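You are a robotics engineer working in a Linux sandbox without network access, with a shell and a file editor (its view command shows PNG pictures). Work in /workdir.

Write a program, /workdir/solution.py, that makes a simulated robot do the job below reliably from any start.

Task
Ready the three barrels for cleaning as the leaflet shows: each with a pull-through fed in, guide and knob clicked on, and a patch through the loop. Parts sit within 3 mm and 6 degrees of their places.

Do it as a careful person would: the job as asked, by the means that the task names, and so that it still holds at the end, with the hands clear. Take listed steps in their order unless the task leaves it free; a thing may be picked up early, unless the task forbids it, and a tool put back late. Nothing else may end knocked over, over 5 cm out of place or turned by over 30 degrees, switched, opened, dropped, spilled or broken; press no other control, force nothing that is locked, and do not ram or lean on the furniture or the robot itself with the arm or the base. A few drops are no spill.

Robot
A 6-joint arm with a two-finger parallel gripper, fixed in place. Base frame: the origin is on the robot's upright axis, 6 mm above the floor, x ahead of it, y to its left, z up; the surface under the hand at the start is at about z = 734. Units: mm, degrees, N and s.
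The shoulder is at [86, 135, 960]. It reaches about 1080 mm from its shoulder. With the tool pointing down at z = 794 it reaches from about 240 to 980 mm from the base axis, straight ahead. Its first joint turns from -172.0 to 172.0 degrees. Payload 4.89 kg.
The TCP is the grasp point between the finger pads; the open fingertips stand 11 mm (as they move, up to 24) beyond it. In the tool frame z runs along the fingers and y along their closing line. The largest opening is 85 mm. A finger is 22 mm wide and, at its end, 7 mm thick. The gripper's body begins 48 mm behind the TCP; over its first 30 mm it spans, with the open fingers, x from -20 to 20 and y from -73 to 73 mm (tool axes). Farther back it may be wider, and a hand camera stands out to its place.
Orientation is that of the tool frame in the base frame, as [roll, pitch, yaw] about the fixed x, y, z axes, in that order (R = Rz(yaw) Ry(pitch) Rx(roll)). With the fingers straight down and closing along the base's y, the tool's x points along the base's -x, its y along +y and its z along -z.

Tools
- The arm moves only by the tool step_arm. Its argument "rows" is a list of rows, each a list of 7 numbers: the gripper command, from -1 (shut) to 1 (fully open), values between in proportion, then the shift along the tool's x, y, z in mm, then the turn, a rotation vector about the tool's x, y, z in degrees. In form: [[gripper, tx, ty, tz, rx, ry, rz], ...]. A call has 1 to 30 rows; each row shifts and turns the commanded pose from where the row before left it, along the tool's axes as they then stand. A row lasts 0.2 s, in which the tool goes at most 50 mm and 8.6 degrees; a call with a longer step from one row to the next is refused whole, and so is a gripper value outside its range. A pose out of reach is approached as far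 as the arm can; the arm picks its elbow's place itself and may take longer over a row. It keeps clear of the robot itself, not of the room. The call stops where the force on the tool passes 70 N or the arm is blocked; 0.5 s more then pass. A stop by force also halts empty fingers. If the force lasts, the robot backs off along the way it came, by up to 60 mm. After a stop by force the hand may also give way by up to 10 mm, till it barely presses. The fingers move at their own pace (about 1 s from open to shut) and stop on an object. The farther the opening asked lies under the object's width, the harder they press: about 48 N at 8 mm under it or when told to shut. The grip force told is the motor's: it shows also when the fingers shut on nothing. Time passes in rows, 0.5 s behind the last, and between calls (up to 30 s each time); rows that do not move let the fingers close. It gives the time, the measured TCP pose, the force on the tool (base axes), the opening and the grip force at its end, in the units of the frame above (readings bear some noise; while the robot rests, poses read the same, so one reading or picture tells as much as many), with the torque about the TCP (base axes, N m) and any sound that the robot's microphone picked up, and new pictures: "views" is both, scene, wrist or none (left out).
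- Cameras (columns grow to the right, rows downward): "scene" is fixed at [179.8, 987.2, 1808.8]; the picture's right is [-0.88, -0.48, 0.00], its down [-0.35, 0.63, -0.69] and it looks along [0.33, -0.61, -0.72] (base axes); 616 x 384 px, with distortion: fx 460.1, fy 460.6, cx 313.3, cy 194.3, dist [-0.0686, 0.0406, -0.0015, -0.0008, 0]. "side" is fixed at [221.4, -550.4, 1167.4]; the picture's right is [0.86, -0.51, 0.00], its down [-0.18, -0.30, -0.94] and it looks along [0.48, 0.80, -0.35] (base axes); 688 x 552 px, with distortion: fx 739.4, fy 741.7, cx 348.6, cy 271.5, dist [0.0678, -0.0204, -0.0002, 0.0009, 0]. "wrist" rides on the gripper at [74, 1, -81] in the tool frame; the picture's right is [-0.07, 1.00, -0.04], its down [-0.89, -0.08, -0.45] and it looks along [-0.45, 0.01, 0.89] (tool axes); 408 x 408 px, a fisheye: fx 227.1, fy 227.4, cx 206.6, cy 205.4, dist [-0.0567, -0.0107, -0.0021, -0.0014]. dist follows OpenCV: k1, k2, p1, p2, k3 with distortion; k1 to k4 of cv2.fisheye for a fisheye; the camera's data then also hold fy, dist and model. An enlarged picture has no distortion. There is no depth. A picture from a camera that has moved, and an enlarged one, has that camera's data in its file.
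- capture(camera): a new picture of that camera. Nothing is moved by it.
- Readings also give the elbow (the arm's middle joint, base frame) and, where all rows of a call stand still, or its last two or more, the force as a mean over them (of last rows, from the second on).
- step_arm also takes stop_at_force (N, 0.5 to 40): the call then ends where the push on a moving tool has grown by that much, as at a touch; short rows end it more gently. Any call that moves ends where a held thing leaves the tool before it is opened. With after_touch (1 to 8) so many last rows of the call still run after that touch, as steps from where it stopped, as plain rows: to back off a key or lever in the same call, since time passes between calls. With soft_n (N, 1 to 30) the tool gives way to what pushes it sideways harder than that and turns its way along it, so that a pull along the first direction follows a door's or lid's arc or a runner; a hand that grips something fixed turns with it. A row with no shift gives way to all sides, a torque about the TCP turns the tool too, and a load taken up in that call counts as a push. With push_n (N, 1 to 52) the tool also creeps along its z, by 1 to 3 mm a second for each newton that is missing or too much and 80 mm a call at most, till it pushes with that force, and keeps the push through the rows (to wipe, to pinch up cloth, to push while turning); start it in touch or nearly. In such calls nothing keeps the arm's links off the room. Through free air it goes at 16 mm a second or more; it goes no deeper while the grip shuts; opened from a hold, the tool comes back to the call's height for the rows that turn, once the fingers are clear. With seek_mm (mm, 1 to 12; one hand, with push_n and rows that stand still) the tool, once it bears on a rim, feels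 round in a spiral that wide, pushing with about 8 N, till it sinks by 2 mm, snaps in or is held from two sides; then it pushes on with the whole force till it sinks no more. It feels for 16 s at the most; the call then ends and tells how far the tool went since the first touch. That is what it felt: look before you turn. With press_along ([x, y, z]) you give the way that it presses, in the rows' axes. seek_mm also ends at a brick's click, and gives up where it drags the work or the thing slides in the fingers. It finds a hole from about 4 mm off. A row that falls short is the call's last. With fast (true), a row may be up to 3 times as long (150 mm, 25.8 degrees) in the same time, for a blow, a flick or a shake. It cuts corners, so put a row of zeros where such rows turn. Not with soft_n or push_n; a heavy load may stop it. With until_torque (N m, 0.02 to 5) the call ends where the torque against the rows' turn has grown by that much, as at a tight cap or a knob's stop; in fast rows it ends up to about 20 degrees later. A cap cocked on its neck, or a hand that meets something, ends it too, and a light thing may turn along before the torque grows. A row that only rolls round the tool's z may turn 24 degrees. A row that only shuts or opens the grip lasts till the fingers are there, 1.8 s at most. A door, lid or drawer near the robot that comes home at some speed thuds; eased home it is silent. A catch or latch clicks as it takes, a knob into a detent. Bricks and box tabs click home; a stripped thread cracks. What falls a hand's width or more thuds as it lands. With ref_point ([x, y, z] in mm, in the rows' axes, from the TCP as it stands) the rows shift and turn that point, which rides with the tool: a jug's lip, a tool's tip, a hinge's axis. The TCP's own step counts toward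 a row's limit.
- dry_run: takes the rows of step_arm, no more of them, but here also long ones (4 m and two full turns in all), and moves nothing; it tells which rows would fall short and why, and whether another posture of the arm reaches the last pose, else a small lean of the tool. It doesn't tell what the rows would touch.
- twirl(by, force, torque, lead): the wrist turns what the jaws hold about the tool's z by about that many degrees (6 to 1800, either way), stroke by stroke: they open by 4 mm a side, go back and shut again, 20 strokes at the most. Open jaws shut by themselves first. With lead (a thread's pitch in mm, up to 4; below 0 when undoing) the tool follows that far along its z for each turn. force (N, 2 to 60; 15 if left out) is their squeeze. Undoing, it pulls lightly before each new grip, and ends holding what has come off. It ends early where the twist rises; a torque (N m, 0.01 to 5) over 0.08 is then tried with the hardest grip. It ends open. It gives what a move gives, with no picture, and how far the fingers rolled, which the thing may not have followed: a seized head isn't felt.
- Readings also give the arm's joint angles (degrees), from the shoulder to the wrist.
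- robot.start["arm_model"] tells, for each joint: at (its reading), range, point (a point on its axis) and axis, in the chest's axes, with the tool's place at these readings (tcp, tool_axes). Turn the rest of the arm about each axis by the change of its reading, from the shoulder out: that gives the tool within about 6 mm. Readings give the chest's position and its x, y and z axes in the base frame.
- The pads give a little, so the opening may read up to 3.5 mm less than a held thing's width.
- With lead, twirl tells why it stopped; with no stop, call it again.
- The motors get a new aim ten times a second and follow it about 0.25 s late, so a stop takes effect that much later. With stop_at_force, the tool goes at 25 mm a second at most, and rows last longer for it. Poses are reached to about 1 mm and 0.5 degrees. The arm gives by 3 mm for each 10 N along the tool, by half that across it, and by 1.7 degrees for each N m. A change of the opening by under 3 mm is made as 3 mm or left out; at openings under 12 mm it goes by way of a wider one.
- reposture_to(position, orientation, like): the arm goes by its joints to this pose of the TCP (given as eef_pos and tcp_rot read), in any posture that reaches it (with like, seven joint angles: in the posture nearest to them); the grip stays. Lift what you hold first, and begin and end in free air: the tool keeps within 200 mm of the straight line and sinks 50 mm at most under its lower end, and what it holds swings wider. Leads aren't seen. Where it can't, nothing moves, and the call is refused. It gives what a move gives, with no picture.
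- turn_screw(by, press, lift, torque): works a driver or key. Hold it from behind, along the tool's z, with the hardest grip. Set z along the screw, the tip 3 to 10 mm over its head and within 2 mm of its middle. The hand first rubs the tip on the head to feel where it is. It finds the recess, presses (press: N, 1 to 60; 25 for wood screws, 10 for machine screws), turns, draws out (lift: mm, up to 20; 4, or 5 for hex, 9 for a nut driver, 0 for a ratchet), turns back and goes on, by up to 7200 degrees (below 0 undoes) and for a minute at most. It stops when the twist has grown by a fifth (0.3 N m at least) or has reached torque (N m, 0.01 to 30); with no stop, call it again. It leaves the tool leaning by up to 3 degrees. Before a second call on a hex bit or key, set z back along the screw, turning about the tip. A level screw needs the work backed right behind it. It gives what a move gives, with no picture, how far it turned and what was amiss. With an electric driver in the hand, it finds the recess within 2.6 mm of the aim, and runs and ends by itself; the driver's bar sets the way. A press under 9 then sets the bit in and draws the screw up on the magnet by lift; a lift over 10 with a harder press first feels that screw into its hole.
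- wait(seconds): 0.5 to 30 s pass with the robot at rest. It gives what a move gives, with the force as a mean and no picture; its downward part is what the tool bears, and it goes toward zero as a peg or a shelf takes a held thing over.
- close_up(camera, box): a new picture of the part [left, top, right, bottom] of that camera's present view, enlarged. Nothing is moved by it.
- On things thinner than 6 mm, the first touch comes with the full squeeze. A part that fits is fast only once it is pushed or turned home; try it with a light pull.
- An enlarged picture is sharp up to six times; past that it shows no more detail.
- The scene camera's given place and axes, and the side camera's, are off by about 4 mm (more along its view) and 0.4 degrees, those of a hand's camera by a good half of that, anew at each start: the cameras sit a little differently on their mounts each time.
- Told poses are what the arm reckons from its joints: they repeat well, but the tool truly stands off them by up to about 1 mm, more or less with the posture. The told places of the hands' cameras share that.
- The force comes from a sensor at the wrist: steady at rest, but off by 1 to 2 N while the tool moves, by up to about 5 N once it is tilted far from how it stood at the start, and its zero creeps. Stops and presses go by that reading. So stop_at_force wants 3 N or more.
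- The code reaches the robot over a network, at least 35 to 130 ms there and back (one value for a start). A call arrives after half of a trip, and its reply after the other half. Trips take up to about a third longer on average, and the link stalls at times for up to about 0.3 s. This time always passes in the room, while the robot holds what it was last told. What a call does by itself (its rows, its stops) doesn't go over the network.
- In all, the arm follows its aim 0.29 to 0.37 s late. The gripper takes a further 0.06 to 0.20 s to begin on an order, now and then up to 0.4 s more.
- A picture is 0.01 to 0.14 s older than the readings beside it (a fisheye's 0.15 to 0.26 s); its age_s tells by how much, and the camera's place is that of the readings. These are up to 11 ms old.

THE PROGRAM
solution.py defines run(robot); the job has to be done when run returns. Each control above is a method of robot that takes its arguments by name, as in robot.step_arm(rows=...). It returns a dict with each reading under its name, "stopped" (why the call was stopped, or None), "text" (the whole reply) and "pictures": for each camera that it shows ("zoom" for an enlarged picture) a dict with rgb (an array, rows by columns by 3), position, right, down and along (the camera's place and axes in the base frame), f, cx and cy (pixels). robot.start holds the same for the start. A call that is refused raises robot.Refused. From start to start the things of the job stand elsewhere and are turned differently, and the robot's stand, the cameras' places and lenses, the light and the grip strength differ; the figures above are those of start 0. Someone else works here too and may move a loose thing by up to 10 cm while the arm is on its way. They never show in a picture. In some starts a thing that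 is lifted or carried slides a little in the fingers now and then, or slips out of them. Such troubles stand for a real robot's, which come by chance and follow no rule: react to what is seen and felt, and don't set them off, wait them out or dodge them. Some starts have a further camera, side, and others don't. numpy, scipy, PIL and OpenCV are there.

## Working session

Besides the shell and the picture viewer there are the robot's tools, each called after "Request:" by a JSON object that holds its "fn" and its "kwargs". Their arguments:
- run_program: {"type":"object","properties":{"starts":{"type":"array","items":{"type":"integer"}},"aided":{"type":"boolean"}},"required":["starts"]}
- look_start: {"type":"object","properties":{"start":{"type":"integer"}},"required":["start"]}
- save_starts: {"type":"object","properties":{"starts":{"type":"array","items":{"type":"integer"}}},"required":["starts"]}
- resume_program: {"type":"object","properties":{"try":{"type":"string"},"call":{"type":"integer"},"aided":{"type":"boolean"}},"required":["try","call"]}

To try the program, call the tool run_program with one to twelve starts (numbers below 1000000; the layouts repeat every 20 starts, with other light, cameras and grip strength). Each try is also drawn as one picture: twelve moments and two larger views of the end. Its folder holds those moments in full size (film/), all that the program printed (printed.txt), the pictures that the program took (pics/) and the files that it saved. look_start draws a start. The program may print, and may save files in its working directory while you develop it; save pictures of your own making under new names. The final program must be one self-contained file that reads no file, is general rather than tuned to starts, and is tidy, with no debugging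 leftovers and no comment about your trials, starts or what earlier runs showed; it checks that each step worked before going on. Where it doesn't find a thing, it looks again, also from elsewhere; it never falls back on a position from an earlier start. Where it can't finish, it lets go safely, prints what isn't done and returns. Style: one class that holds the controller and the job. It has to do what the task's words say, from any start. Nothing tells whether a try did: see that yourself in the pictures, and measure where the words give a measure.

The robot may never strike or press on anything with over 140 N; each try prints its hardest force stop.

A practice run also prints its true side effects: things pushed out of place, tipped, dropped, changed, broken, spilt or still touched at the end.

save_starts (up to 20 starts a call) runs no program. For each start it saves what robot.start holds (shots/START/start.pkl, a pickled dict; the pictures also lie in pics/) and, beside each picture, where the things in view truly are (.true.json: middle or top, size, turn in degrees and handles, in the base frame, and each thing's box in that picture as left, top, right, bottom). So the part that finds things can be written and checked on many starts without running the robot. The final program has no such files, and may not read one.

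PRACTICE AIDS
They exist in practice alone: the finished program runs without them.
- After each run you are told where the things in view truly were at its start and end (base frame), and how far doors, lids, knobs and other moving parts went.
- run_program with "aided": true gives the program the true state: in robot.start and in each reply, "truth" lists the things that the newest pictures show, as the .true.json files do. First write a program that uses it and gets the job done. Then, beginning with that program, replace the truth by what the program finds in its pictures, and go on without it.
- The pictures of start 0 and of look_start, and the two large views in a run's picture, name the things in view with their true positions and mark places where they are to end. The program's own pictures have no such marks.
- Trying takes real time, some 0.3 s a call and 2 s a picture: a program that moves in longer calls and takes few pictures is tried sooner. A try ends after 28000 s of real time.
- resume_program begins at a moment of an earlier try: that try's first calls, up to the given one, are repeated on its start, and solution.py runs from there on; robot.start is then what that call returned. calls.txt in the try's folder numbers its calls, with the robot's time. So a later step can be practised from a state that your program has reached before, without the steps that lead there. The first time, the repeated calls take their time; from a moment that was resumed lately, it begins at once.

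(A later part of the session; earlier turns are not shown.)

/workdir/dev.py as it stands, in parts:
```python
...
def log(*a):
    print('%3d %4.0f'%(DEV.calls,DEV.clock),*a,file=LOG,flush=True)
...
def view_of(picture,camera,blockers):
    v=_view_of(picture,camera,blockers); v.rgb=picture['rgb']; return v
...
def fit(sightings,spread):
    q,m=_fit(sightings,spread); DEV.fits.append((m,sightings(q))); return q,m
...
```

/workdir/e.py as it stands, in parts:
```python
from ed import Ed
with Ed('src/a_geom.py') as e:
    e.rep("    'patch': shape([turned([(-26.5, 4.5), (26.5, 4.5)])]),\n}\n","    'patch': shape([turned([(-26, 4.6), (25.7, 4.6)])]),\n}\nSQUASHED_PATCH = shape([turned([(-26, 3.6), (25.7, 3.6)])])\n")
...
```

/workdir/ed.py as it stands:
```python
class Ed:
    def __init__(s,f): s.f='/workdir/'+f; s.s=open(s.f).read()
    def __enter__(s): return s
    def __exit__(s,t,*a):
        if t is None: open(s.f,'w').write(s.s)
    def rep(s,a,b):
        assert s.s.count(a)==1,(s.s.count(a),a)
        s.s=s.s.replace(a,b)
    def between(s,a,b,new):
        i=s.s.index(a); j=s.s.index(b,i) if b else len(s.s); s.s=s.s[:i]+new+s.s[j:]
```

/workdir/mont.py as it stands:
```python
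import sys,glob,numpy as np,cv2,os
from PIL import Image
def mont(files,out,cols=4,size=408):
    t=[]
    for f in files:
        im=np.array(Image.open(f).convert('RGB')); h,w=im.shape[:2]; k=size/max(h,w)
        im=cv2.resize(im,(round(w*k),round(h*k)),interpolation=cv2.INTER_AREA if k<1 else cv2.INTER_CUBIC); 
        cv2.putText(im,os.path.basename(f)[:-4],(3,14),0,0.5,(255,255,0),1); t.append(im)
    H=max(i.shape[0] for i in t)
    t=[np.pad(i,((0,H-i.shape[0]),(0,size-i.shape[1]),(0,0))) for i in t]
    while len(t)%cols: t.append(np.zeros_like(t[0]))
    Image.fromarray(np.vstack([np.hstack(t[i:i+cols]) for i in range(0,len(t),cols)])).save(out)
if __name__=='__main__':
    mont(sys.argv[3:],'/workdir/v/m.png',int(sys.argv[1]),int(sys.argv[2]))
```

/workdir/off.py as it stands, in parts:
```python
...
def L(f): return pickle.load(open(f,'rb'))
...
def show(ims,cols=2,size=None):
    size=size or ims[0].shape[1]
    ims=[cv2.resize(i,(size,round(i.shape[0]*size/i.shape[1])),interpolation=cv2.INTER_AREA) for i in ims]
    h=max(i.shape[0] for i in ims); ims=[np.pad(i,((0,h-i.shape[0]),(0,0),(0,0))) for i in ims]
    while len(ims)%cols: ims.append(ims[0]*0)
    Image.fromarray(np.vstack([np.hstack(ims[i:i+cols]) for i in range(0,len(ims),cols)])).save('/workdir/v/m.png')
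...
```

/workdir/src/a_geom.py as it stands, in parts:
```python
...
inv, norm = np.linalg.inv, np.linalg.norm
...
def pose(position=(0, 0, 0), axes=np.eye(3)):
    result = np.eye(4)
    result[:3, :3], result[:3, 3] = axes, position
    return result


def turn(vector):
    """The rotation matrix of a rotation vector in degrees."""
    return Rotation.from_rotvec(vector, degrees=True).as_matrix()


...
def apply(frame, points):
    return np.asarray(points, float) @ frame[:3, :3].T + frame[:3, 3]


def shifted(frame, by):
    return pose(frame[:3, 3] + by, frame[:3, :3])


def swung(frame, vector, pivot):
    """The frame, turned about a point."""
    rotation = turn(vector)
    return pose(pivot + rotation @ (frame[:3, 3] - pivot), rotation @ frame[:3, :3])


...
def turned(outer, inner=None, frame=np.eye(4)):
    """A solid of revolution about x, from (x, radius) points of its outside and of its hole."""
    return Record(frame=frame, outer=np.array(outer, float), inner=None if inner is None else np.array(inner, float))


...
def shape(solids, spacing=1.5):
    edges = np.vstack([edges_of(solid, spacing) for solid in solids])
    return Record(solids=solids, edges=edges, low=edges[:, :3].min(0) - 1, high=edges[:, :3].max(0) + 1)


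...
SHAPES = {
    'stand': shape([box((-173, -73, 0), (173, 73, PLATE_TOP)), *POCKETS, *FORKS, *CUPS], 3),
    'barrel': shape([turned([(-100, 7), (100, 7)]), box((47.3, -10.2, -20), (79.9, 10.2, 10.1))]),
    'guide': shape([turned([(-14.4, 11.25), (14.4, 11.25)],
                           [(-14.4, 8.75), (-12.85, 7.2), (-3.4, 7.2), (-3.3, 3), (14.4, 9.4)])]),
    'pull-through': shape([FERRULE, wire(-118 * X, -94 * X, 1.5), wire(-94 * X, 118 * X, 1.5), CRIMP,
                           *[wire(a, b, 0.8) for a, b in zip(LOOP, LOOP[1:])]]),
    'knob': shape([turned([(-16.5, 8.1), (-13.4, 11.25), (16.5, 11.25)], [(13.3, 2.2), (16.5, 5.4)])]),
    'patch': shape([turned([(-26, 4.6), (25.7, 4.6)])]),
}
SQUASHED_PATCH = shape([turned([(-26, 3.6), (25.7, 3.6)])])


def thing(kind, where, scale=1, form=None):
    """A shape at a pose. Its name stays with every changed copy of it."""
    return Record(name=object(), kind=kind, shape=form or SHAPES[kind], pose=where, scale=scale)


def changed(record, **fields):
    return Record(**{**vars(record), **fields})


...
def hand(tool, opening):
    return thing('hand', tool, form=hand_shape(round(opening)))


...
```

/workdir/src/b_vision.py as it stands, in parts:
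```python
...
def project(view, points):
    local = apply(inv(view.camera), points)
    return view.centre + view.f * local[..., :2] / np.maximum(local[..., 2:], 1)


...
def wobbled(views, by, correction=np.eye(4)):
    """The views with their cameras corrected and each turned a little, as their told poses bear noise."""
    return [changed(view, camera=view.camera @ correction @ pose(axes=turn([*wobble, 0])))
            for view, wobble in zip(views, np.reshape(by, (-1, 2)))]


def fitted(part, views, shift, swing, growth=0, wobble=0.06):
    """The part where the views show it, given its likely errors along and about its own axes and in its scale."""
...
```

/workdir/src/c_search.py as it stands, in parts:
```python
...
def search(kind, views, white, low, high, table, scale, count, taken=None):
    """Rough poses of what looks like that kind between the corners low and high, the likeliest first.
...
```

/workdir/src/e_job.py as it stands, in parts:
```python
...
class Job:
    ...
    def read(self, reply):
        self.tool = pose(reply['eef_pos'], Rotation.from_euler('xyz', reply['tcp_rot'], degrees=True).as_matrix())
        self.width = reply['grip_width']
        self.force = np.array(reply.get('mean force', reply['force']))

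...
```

View /workdir/v/m.png

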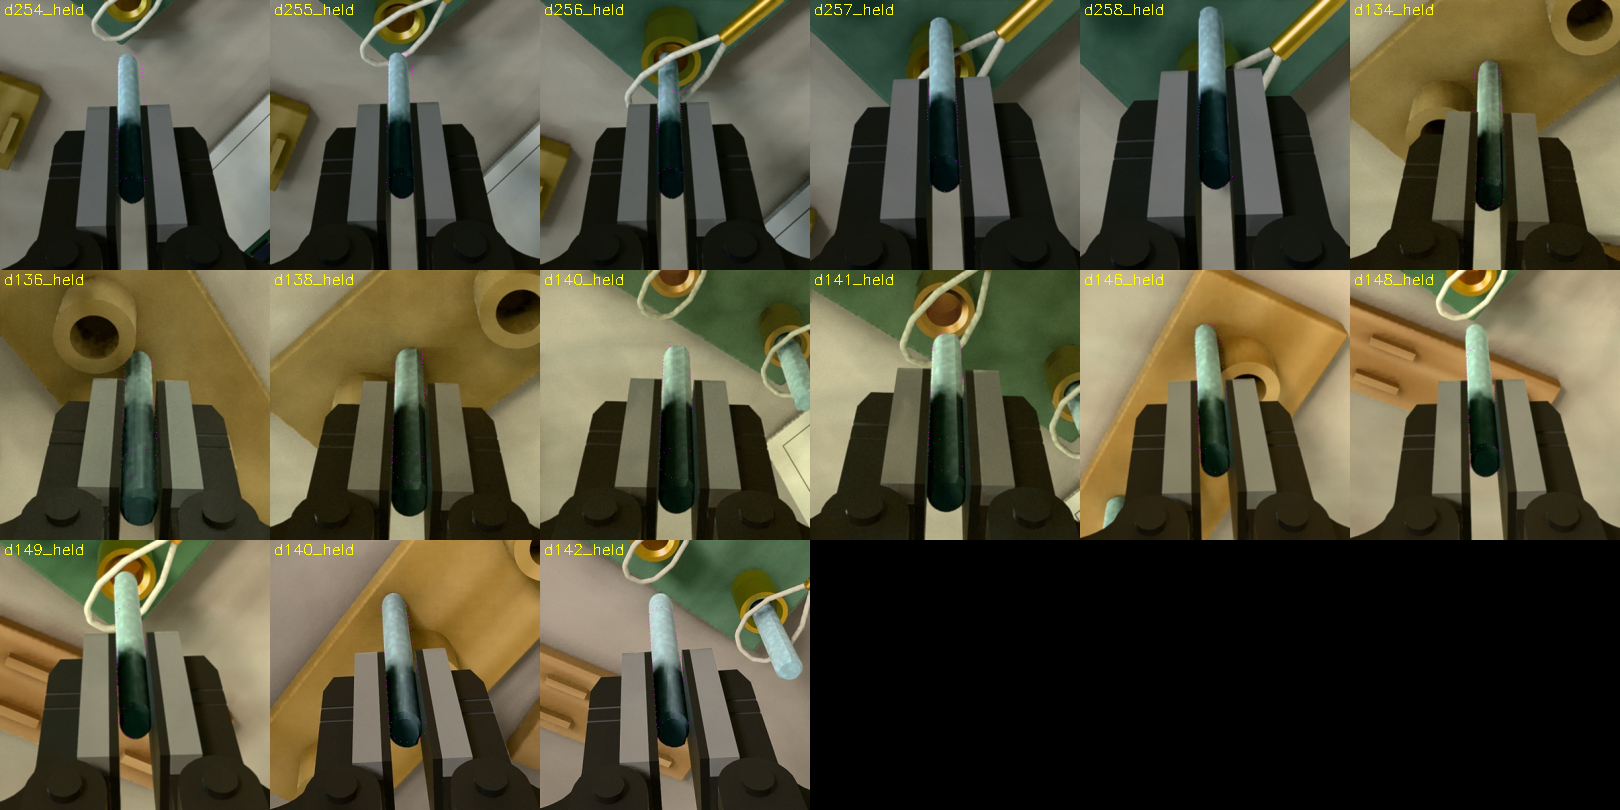

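```bash
cd /workdir && cat > t1.py <<'EOF'
import re,glob,numpy as np
for f in sorted(glob.glob('runs/03[2-6]*/log.txt')):
    prev=None;kind=None
    for l in open(f):
        if '=====' in l: kind=l.split()[3]
        if ' grasp ' in l: prev=None; n=0
        m=re.search(r' held .*err \[([^\]]*)\]',l)
        if m:
            e=np.array(m[1].split(),float); n+=1
            if prev is not None and not slid and (abs(e[2]-prev[2])>1.8 or np.hypot(*e[:2])-np.hypot(*prev[:2])>1.8): print(f[5:16],l.split()[0],kind,n,prev,e,'SLID' in l)
            prev=e; slid='SLID' in l
EOF
python3 t1.py; cd runs; grep -H "does not go into the bore" 03*/log.txt | cut -c1-60; grep -H -B7 "does not go into the bore" 035*/log.txt | grep -E "held|STOP" | cut -c1-140
```

```text
035_start40 119 barrel 2 [ 0.5  0.2 -1.3] [ 0.3 -0.1  1. ] False
035_start40 414 pull-through 2 [-0.5 -0.6 -1.1] [-0.3 -1.3  1.6] False
035_start42 434 knob 2 [-0.7 -0.  -3.6] [ 0.   0.3 -5.4] True
035_start45 324 pull-through 3 [-0.4 -1.  -1.8] [ 0.4 -0.7  1. ] False
035_start45 555 knob 2 [ 0.5 -0.6 -0.6] [-0.1  0.3 -3.1] True
035_start47 213 guide 2 [-0.2  0.3 -1.3] [ 0.  -0.1 -3.2] True
035_start48 368 pull-through 2 [ 0.4  0.4 -0.5] [-0.   0.4  2.6] False
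035_start49 46 barrel 2 [ 0.3  0.4 -1.8] [-0.4  0.   0.6] True
035_start40/log.txt:421  596 MISHAP the pull-through does no
035_start45/log.txt:327  465 MISHAP the pull-through does no
035_start47/log.txt:285  406 MISHAP the pull-through does no
035_start48/log.txt:373  564 MISHAP the pull-through does no
035_start40/log.txt-408  580  held 0.86  w 2.8 [-0.6 -0.  -0. ] [0.  0.  0.1] err [-0.5 -0.6 -1.1] d070_held
035_start40/log.txt-414  587  held 0.86  w 2.3 [-0.3 -0.3 -0.1] [0.  0.1 0.2] err [-0.3 -1.3  1.6] d072_held
035_start40/log.txt-416  590  held 0.87  w 2.3 [-0.2 -0.3  0.3] [0.  1.8 0.2] err [-0.2 -1.   2.3] d073_held
035_start40/log.txt-420  595    STOP stopped in row 5: the force on the tool changed by as much a of 18 [0.5, -0.4, -1.9]
035_start45/log.txt-316  450  held 0.84  w 2.8 [-0.1 -0.  -0. ] [0. 0. 0.] err [ 0.2 -1.  -1.7] d056_held
035_start45/log.txt-322  458  held 0.74  w 2.8 [ 0.2 -0.   0.7] [0.  0.5 0.1] err [-0.4 -1.  -1.8] d058_held
035_start45/log.txt-324  460  held 0.76  w 2.8 [ 0.1 -0.2  1.3] [0.  1.8 0.2] err [ 0.4 -0.7  1. ] d059_held
035_start45/log.txt-326  464    STOP stopped in row 6: the force on the tool changed by as much a of 19 [-0.3, -1.0, -0.2]
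035_start47/log.txt-272  388  held 0.88  w 2.4 [ 0. -0. -0.] [-0.  0.  0.] err [-0.1 -0.8 -1.6] d041_held
035_start47/log.txt-278  396  held 0.88  w 2.4 [ 0.1 -0.2  0.2] [-0.   0.7  0.1] err [-0.3 -0.7 -2.4] d043_held
035_start47/log.txt-280  399  held 0.88  w 2.4 [ 0.2 -0.3  0.1] [-0.   0.1  0.2] err [ 0.3 -0.6 -1.9] d044_held
035_start47/log.txt-284  404    STOP stopped in row 6: the force on the tool changed by as much a of 18 [0.5, 0.9, -1.0]
035_start48/log.txt-362  548  held 0.89  w 2.4 [-0.1 -0.  -0. ] [-0.   0.  -0.1] err [ 0.4  0.4 -0.5] d062_held
035_start48/log.txt-368  556  held 0.78  w 2.4 [ 0.1 -0.2  1.1] [0.  2.4 0.2] err [-0.   0.4  2.6] d064_held
035_start48/log.txt-370  560  held 0.85  w 2.4 [ 0.1 -0.3  0.7] [0.  1.6 0.2] err [0.8 0.3 2.9] d065_held
035_start48/log.txt-372  563    STOP stopped in row 6: the force on the tool changed by as much a of 18 [-0.4, 0.6, -1.1]
```

```bash
cd /workdir && cat >> off.py <<'EOF'
def load(f):
    out=[]
    for (kind,P,sc),pic,cam,bl in L(f):
        pic=dict(pic,rgb=cv2.imdecode(pic['rgb'],1))
        blk=[hand(b[1],b[3]) if b[0]=='hand' else thing(*b[:3]) for b in bl]
        v=view_of(pic,cam,blk); v.rgb=pic['rgb']
        out.append((thing(kind,P,sc) if kind in SHAPES else None,v))
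    return out
def sequences(kind,pattern='runs/035*'):
    for d in sorted(glob.glob(pattern)):
        seq=[];k=None
        for l in open(d+'/log.txt'):
            if '=====' in l: k=l.split()[3]
            if ' grasp ' in l or '=====' in l:
                if seq: yield seq
                seq=[]
            if l.rstrip().endswith('_held') and k==kind: seq.append(d+'/'+l.split()[-1]+'.pkl')
        if seq: yield seq
EOF
cat > t1.py <<'EOF'
exec(open('off.py').read())
fs=[d+'/'+l.split()[-1]+'.pkl' for d in sorted(glob.glob('runs/035*')) for l in open(d+'/log.txt') if 'inspect patch' in l]
data=[load(f) for f in fs[::3]]
data=[d for d in data if d and fitted(d[0][0],[v for _,v in d],1,(0,1,1)).match>0.6][:12]
for prof in ([(-26,4.6),(25.7,4.6)],[(-26,3),(-24.4,4.6),(25.7,4.6)],[(-26,3),(-24.4,4.6),(24.5,4.6),(26,3.1)],[(-26,3),(-24.4,4.6),(25,4.6),(26,3.6)],[(-26,4.4),(26,4.4)]):
    sh=shape([turned(prof)])
    r=[fitted(changed(d[0][0],shape=sh),[v for _,v in d],1,(0,1,1)) for d in data]
    print(prof,np.mean([p.match for p in r]).round(3),np.mean([p.pose[2,3]-d[0][0].pose[2,3] for p,d in zip(r,data)]).round(2))
ims=[]
for f in ('035_start40/d254','035_start46/d146','035_start45/d140'):
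    p,v=load('runs/'+f+'_held.pkl')[0]; c=project(v,p.pose[:3,3]).astype(int)
    im=v.rgb[40:380,c[0]-70:c[0]+70]; ims.append(cv2.resize((255*(im/255)**0.55).astype(np.uint8),None,fx=2.4,fy=2.4,interpolation=cv2.INTER_CUBIC))
p,v=data[0][0]; ims.append(cv2.resize(v.rgb[40:380,134:274],None,fx=2.4,fy=2.4,interpolation=cv2.INTER_CUBIC))
show(ims,4)
EOF
python3 t1.py
```

```text
[(-26, 4.6), (25.7, 4.6)] 0.749 -0.38
[(-26, 3), (-24.4, 4.6), (25.7, 4.6)] 0.758 -0.42
[(-26, 3), (-24.4, 4.6), (24.5, 4.6), (26, 3.1)] 0.696 0.21
[(-26, 3), (-24.4, 4.6), (25, 4.6), (26, 3.6)] 0.716 0.27
[(-26, 4.4), (26, 4.4)] 0.821 -0.33
```

View /workdir/v/m.png

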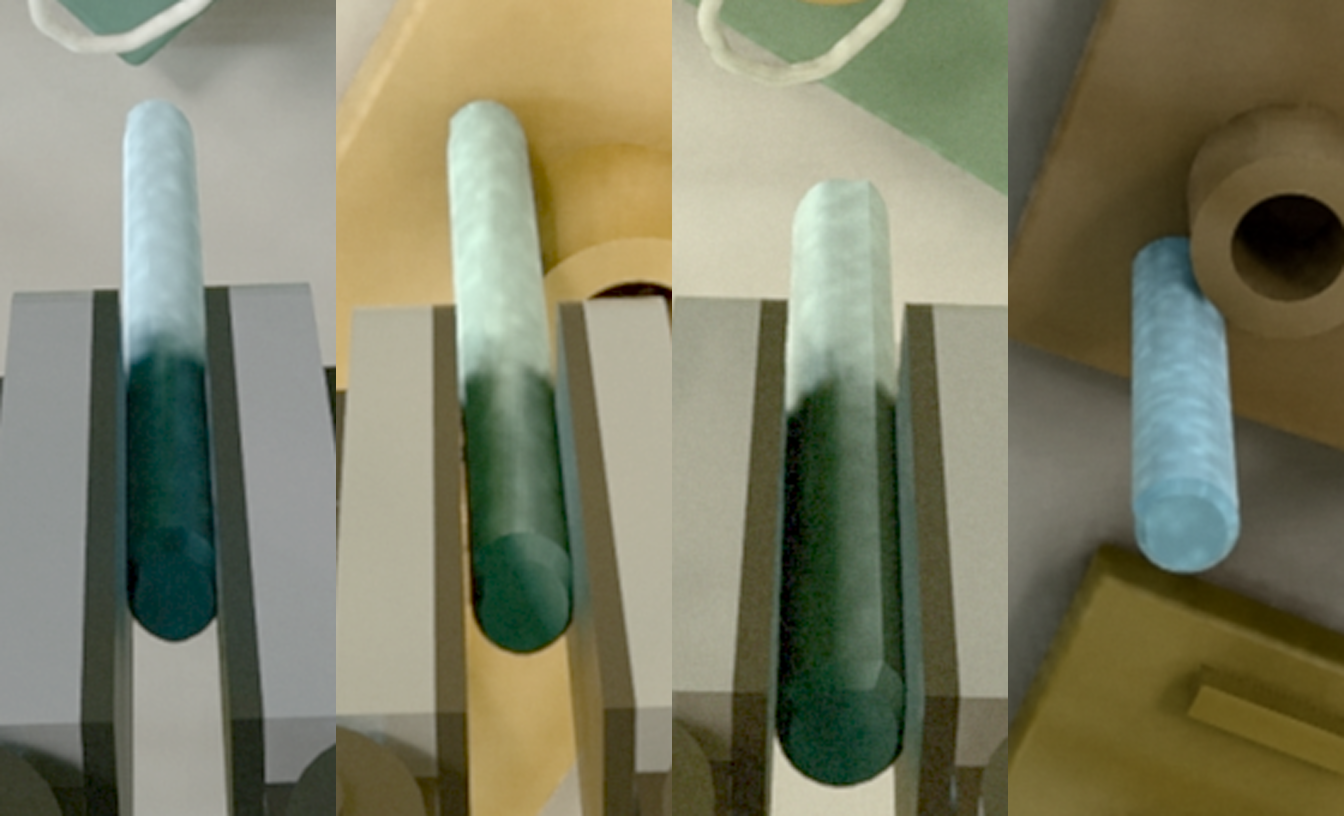

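```bash
cd /workdir && cat > t1.py <<'EOF'
exec(open('off.py').read())
for kind in ('patch','knob','guide'):
    fs=[d+'/'+l.split()[-1]+'.pkl' for d in sorted(glob.glob('runs/035*')) if '44' not in d for l in open(d+'/log.txt') if 'inspect '+kind in l]
    R=[]
    for f in fs[::2][:24]:
        d=load(f)
        if not d: continue
        p=d[0][0]; vs=[v for _,v in d]
        mv=lambda by: changed(p,pose=p.pose@pose(by[:3],turn([0,*by[3:5]]))@np.diag([1+by[5],1+by[6],1+by[6],1]))
        by,m=fit(lambda by:[(mv(by),v) for v in wobbled(vs,by[7:])],[1,1,1,1,1,.03,.03,*[.06]*2*len(vs)])
        if m>0.7: R.append([m,by[5]*100,by[6]*100,(mv(by).pose-p.pose)[2,3]])
    print(kind,len(R),np.median(R,0),np.std(R,0))
EOF
python3 t1.py; cd runs; for k in barrel guide pull-through knob patch; do echo -n "$k: "; for s in 40 41 42 43 45 46 47 48 49; do grep "inspect $k" 035_start$s/log.txt | head -3 | sed 's/.*err \[//; s/\].*//' | awk '{s+=$3} END {printf "%.1f ", s/(NR+1e-9)}'; done; echo; done
```

```text
patch 14 [ 0.84 -0.89 -2.65  0.31] [0.04 1.68 1.12 0.53]
knob 21 [ 0.82 -1.15 -0.46 -0.14] [0.02 0.24 0.36 0.07]
guide 24 [ 0.89 -0.65  0.19 -0.1 ] [0.02 0.15 0.09 0.02]
barrel: -1.4 -1.9 -2.6 -0.5 -1.0 -1.6 -2.1 -0.1 -1.7 
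guide: -0.7 -1.0 -2.4 -0.8 -0.6 -1.3 -1.4 0.5 -0.5 
pull-through: -1.4 -1.2 -3.1 -1.5 -1.1 -1.0 -1.7 -0.3 -1.0 
knob: -1.3 -1.6 -3.5 -1.5 -0.7 -1.2 -1.8 -0.0 -1.5 
patch: -1.6 -0.8 -2.0 -0.7 -1.1 -1.0 -1.4 0.8 -0.7 
```

```bash
cd /workdir && cat > e1.py <<'EOF'
from ed import Ed
with Ed('src/a_geom.py') as e:
    e.rep("turned([(-26, 4.6), (25.7, 4.6)])","turned([(-25.8, 4.47), (25.8, 4.47)])")
    e.rep("SQUASHED_PATCH = shape([turned([(-26, 3.6), (25.7, 3.6)])])\n","")
    e.rep("[(-16.5, 8.1), (-13.4, 11.25), (16.5, 11.25)], [(13.3, 2.2), (16.5, 5.4)]","[(-16.3, 8.1), (-13.25, 11.2), (16.3, 11.2)], [(13.15, 2.2), (16.3, 5.4)]")
EOF
python3 e1.py; cat > t1.py <<'EOF'
exec(open('off.py').read())
for seq in sequences('patch'):
    out=[]
    for i,f in enumerate(seq[:6]):
        p,v=load(f)[0]; tool=v.blockers[0].pose; w=2*v.blockers[0].shape.solids[0].frame[1,3]-7.5
        v.blockers=v.blockers[:1]
        if i==0: ih=inv(tool)@p.pose
        grip=apply(ih,X*17*p.scale); g0=w/9/p.scale
        rigid=lambda by: shifted(swung(ih,by[3:6],grip),by[:3])
        by,m=fit(lambda by:[(changed(p,pose=tool@np.diag([1,g0+by[6],1,1])@rigid(by)),v)],[0.5,0.4,2.5,0.7,4,0.7,0.12])
        d=apply(rigid(by),-X*26*p.scale)-apply(ih,-X*26*p.scale)
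        out.append('%.2f %4.1f %4.1f g%+.2f'%(m,d[0],d[2],by[6]))
    print(seq[0][14:21],' | '.join(out))
EOF
python3 t1.py
```

```text
40/d252 0.81 -0.4 -0.8 g-0.00 | 0.83 -0.4 -0.6 g-0.03 | 0.81 -0.3 -0.6 g-0.03 | 0.78 -0.4 -0.6 g+0.01 | 0.81 -0.4 -0.6 g-0.01 | 0.79 -0.4 -0.6 g-0.02
40/d261 0.59  1.1 -0.4 g-0.01 | 0.76 -0.8 -0.5 g-0.06 | 0.74 -0.9 -0.3 g-0.02 | 0.77 -0.6 -0.7 g-0.00 | 0.75 -5.5 -1.2 g+0.05
40/d269 0.64 -2.0 -0.3 g+0.02
40/d273 0.68 -4.7 -1.1 g-0.01
40/d275 0.67 -2.3 -0.9 g+0.05
40/d277 0.68 -4.6 -0.1 g+0.04
40/d281 0.59  0.9  0.9 g+0.02
40/d283 0.77 -3.3 -2.2 g+0.04
40/d285 0.59  0.7 -0.8 g+0.01 | 0.81 -0.7 -0.9 g+0.02 | 0.79 -0.5 -1.0 g+0.01 | 0.79 -0.2 -0.6 g+0.01 | 0.78  0.0 -1.1 g+0.01
41/d173 0.78 -0.3 -0.3 g-0.07 | 0.77 -0.3 -0.3 g-0.08 | 0.76 -0.2 -0.4 g-0.08 | 0.71 -0.0 -0.2 g-0.08 | 0.67 -2.9 -0.6 g-0.07
41/d181 0.78 -0.4 -0.2 g-0.05 | 0.82 -0.4 -0.2 g-0.08 | 0.78 -0.2 -0.2 g-0.07 | 0.63  0.1 -0.2 g-0.06
42/d133 0.89 -0.4 -0.7 g-0.04 | 0.85 -0.3 -0.7 g-0.04 | 0.85 -0.3 -0.7 g-0.03 | 0.75 -0.8 -0.7 g-0.03
42/d140 0.84 -0.2 -0.2 g-0.10 | 0.87 -0.2 -0.2 g-0.11 | 0.85 -0.2 -0.2 g-0.10 | 0.79 -0.1 -0.2 g-0.10 | 0.81  0.0 -0.2 g-0.10 | 0.83  0.1 -0.3 g-0.10
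42/d162 0.67  3.2  0.1 g-0.09 | 0.81  0.1 -0.2 g-0.08 | 0.83  0.2 -0.1 g-0.08 | 0.72 -1.9 -0.3 g-0.08
43/d123 0.82 -0.2 -0.5 g-0.07 | 0.80 -0.1 -0.5 g-0.09 | 0.81 -0.2 -0.5 g-0.06 | 0.60  1.0 -0.4 g-0.09
43/d131 0.80 -0.2 -0.5 g-0.04 | 0.77 -0.2 -0.4 g-0.09 | 0.77 -0.0 -0.3 g-0.09 | 0.77 -3.0 -0.9 g-0.02
43/d138 0.83 -0.1  0.3 g+0.04 | 0.76 -0.3  0.5 g+0.01 | 0.85 -0.2  0.2 g+0.03 | 0.65  1.7  0.6 g-0.01
45/d127 0.84 -0.1  0.8 g-0.08 | 0.78 -0.1  0.8 g-0.10 | 0.86 -0.1  0.9 g-0.08 | 0.62  0.6  1.1 g-0.09
45/d134 0.76 -0.3 -0.2 g-0.05
45/d136 0.56 -1.6 -1.1 g-0.11
45/d138 0.60  0.4 -1.6 g+0.02 | 0.58  1.3  0.6 g+0.01 | 0.79 -4.5 -1.9 g-0.10 | 0.60 -1.3 -2.7 g+0.02 | 0.71 -3.3 -1.0 g-0.13
45/d146 0.85 -0.3 -0.5 g-0.07 | 0.84 -0.3 -0.5 g-0.07 | 0.81 -0.3 -0.4 g-0.07 | 0.64  1.6 -0.2 g-0.09
45/d153 0.55 -1.7  1.7 g-0.18
46/d146 0.80 -0.7 -0.2 g-0.05 | 0.79 -0.7 -0.2 g-0.06 | 0.79 -0.6 -0.2 g-0.05 | 0.79 -0.6 -0.2 g-0.04 | 0.64  1.0 -0.1 g-0.06
46/d155 0.85  0.2  0.9 g-0.02 | 0.87  0.3  1.0 g-0.02 | 0.82  0.4  1.0 g-0.02 | 0.78  1.0  0.8 g-0.02 | 0.76  1.3  0.8 g-0.01 | 0.78  1.6  0.6 g-0.02
46/d168 0.81 -0.1  0.9 g-0.04 | 0.82 -0.1  0.8 g-0.05 | 0.75  0.1  0.9 g-0.04 | 0.77  0.2  0.8 g-0.03 | 0.77  0.3  0.9 g-0.04 | 0.76  0.8  0.7 g-0.04
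46/d179 0.76 -0.3 -0.1 g-0.06 | 0.73 -0.6 -0.0 g-0.05 | 0.64 -0.6 -0.1 g-0.05 | 0.77 -0.2 -0.6 g+0.02 | 0.72 -0.3 -0.6 g+0.01 | 0.80 -0.1 -0.7 g+0.02
46/d191 0.84 -0.6  1.4 g-0.04 | 0.82 -0.4  1.2 g-0.04 | 0.78 -0.4  1.4 g-0.04 | 0.79  0.0  1.4 g-0.03 | 0.80  0.9  1.2 g-0.04 | 0.79  1.3  1.2 g-0.04
47/d100 0.76 -0.5  0.5 g-0.04 | 0.74 -0.6  0.7 g-0.05 | 0.73 -0.5  0.6 g-0.06 | 0.69  1.8  0.8 g-0.05 | 0.71  1.5  0.7 g-0.05 | 0.72  0.8  0.7 g-0.05
47/d111 0.71 -1.1  1.1 g-0.04 | 0.66 -1.0  1.1 g-0.05 | 0.65 -1.0  1.0 g-0.04 | 0.65  0.0  0.4 g-0.03 | 0.69  1.4 -0.0 g-0.04 | 0.59  2.6 -0.2 g-0.05
47/d124 0.77 -0.7  0.3 g-0.04 | 0.74 -0.6  0.4 g-0.03 | 0.69  4.4  0.7 g-0.07 | 0.66  1.0 -0.2 g-0.04 | 0.65  4.0 -0.6 g-0.07 | 0.78  2.1 -0.7 g-0.02
47/d138 0.79 -1.1  0.9 g-0.02 | 0.77 -1.0  0.8 g-0.04 | 0.76 -0.9  0.9 g-0.04 | 0.65  1.4  1.5 g-0.05
48/d239 0.81 -0.4 -0.2 g-0.04 | 0.77 -0.3  0.0 g-0.04 | 0.77 -0.3  0.1 g-0.04 | 0.61  2.0  0.3 g-0.05
48/d250 0.88 -0.1 -0.4 g-0.07 | 0.84 -0.0 -0.3 g-0.07 | 0.86 -0.1 -0.3 g-0.06 | 0.86 -1.8  0.0 g-0.06 | 0.71 -0.7 -0.0 g-0.07
49/d137 0.85  0.3  0.9 g-0.10 | 0.86  0.3  1.0 g-0.10 | 0.84  0.3  1.0 g-0.10 | 0.87 -2.6  0.5 g+0.05 | 0.73 -1.9  0.4 g+0.05
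49/d145 0.86 -0.1 -0.5 g-0.07 | 0.89 -0.2 -0.5 g-0.08 | 0.89 -0.0 -0.4 g-0.08 | 0.85 -0.6 -0.8 g-0.08 | 0.82 -1.9 -1.3 g-0.08 | 0.81 -3.7 -1.5 g-0.07
49/d155 0.78  0.3  0.4 g-0.11 | 0.72 -0.2  0.2 g-0.20 | 0.70  0.1  0.3 g-0.20 | 0.61  1.2  0.3 g-0.20
```

```bash
cd /workdir/runs && awk '/===== patch/{p=1} p' 035_start47/log.txt | cut -c1-132 | head -44; python3 ../mont.py 6 270 035_start47/d10[3-6]_held.png 035_start47/d11[4-7]_held.png 035_start47/d12[7-9]_held.png 035_start49/d14[89]_held.png 035_start49/d150_held.png 035_start46/d17[1-4]_held.png
```

```text
543  805 ===== patch 52.9
547  813 inspect patch [551.3 -58.2 774.4] ['0.72'] by [-0.9  0.2  0.7] [-0.   0.5 -1. ] err [ 0.3 -0.2 -2.6] d099_ins
547  813  grasp [ 0.  -0.  34.6] tilt 1 roll 97 stretch 386 room 6.5  0.1s
555  826  held 0.62  w 6.8 [-0.4 -0.1 -0.2] [0.4 0.1 0. ] err [ 0.3 -0.4 -2.5] d100_held
559  831  lane True 0.74 0.74 0.37 0.81 [0.2 0.4 0. ] [ 0.  0. -0.] barrel [0.5 0.3] d101_lane
561  833  held 0.78 SLID w 6.8 [-2.9  0.   3.9] [ 0.1  2.6 -0. ] err [-0.3 -1.  -2.1] d102_held
563  835  held 0.77  w 6.8 [-1.1  0.1  1.4] [ 0.1  0.5 -0. ] err [-2.3 -2.9 -6.3] d103_held
565  840    STOP stopped in row 12: the force on the tool changed by as much  of 12 [-0.1, -0.9, 1.9]
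566  840  held 0.76  w 6.8 [-1.  -0.   1.2] [ 0.6 -0.  -0. ] err [-2.  -3.  -6.2] d104_held
571  848    STOP stopped in row 12: the force on the tool changed by as much  of 12 [0.1, -0.3, 1.2]
572  848  held 0.73  w 6.8 [-1.2 -0.   1.2] [ 0.6 -0.1 -0. ] err [-1.6 -3.5 -6.7] d105_held
575  854    STOP stopped in row 12: the force on the tool changed by as much  of 12 [0.3, -1.0, 1.6]
576  854  held 0.75  w 6.8 [-1.2  0.1  1.6] [ 0.1  0.7 -0. ] err [-2.4 -3.7 -6.5] d106_held
582  863  held 0.75  w 6.8 [-1.5  0.1  1.6] [ 0.2 -0.2 -0. ] err [-2.2 -3.1 -6.2] d107_held
588  874 inspect patch [821.8  51.3 787.2] ['0.50'] by [ 1.1 -0.1 -0.3] [-0.   2.  -0.4] err [-1.2 -0.7 -0.8] d108_ins
588  874 MISHAP the patch is not at its place
592  880 inspect patch [548.6 -99.1 776.3] ['0.65'] by [-1.1  0.1  0.6] [-0.   0.6 -0. ] err [-0.4 -0.1 -0.7] d109_ins
592  880  grasp [ 0.   0.  34.6] tilt 1 roll 33 stretch 395 room 10.0  0.0s
599  891 MISHAP the fingers missed the patch
604  898 inspect patch [547.3 -93.3 775.3] ['0.71'] by [-1.1 -5.8 -1.3] [-0.   0.1 -2. ] err [ 0.3  0.7 -1.7] d110_ins
604  898  grasp [ 0.   0.  34.6] tilt 1 roll -66 stretch 390 room 10.0  0.0s
610  907  held 0.59  w 6.5 [ 0.5 -0.5  0.4] [-0.1  0.   0. ] err [ 0.3  0.8 -1.8] d111_held
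614  913  lane True 0.64 0.37 0.41 0.00 [-0.2 -0.2  0. ] [ 0.  0. -0.] barrel [0.5 0.3] d112_lane
616  915  held 0.62  w 6.5 [-0.   0.1  0.2] [-0.2  0.1  0. ] err [ 0.1 -0.6 -2. ] d113_held
617  917    STOP stopped in row 4: the force on the tool changed by as much a of 5 [0.5, -0.1, 1.1]
618  917  held 0.69  w 6.5 [0.1 0.1 0. ] [-0.4  0.1  0. ] err [ 0.5 -0.2 -2.7] d114_held
622  922    STOP stopped in row 4: the force on the tool changed by as much a of 12 [0.2, -0.1, 8.0]
623  922  held 0.60 SLID w 6.5 [ 0.2  0.2 -0.2] [-0.7  1.6  0. ] err [ 1.1 -0.7 -2.5] d115_held
628  928    STOP stopped in row 4: the force on the tool changed by as much a of 12 [-0.3, -0.1, 8.4]
629  928  held 0.65 SLID w 6.5 [-1.3  0.1  0.4] [-0.4 -0.6  0. ] err [ 1.3  0.1 -3.2] d116_held
633  933    STOP stopped in row 4: the force on the tool changed by as much a of 12 [-0.4, -0.1, 7.9]
634  933  held 0.59  w 6.5 [ 0.9 -0.1 -0.6] [-0.   1.6  0. ] err [ 2.2  1.  -3.5] d117_held
639  939    STOP stopped in row 4: the force on the tool changed by as much a of 12 [-0.2, -0.5, 7.7]
640  939  held 0.63  w 6.5 [0.4 0.  0.1] [-0.  2. -0.] err [ 2.   0.4 -4. ] d118_held
644  943    STOP stopped in row 3: the force on the tool changed by as much a of 12 [-0.2, -0.2, 7.4]
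645  943  held 0.66 SLID w 6.5 [ 0.9 -0.1 -0.7] [ 0.3  2.  -0. ] err [ 1.5  0.6 -4.1] d119_held
650  949    STOP stopped in row 3: the force on the tool changed by as much a of 12 [-0.6, -0.8, 7.2]
651  949  held 0.61  w 6.5 [-1.1  0.   0.3] [-0.1 -1.   0. ] err [ 1.   0.9 -3.1] d120_held
656  955    STOP stopped in row 3: the force on the tool changed by as much a of 12 [-0.7, -0.7, 7.3]
657  955  held 0.71 SLID w 6.5 [ 0.3 -0.1 -0.6] [ 0.2  1.3 -0. ] err [ 1.5  1.1 -3.9] d121_held
658  956 MISHAP the patch does not go through the loop into the cup
663  967    STOP stopped in row 8: the force on the tool changed by as much a of 9 [0.2, 0.1, 1.6]
670  977 inspect patch [546.1 -94.7 775. ] ['0.55'] by [ 1.2  1.3 -1.5] [-0.   0.5  0.7] err [-0.9 -0.7 -2. ] d122_ins
670  977  grasp [ 0.   0.  34.6] tilt 0 roll 33 stretch 388 room 10.0  0.0s
```

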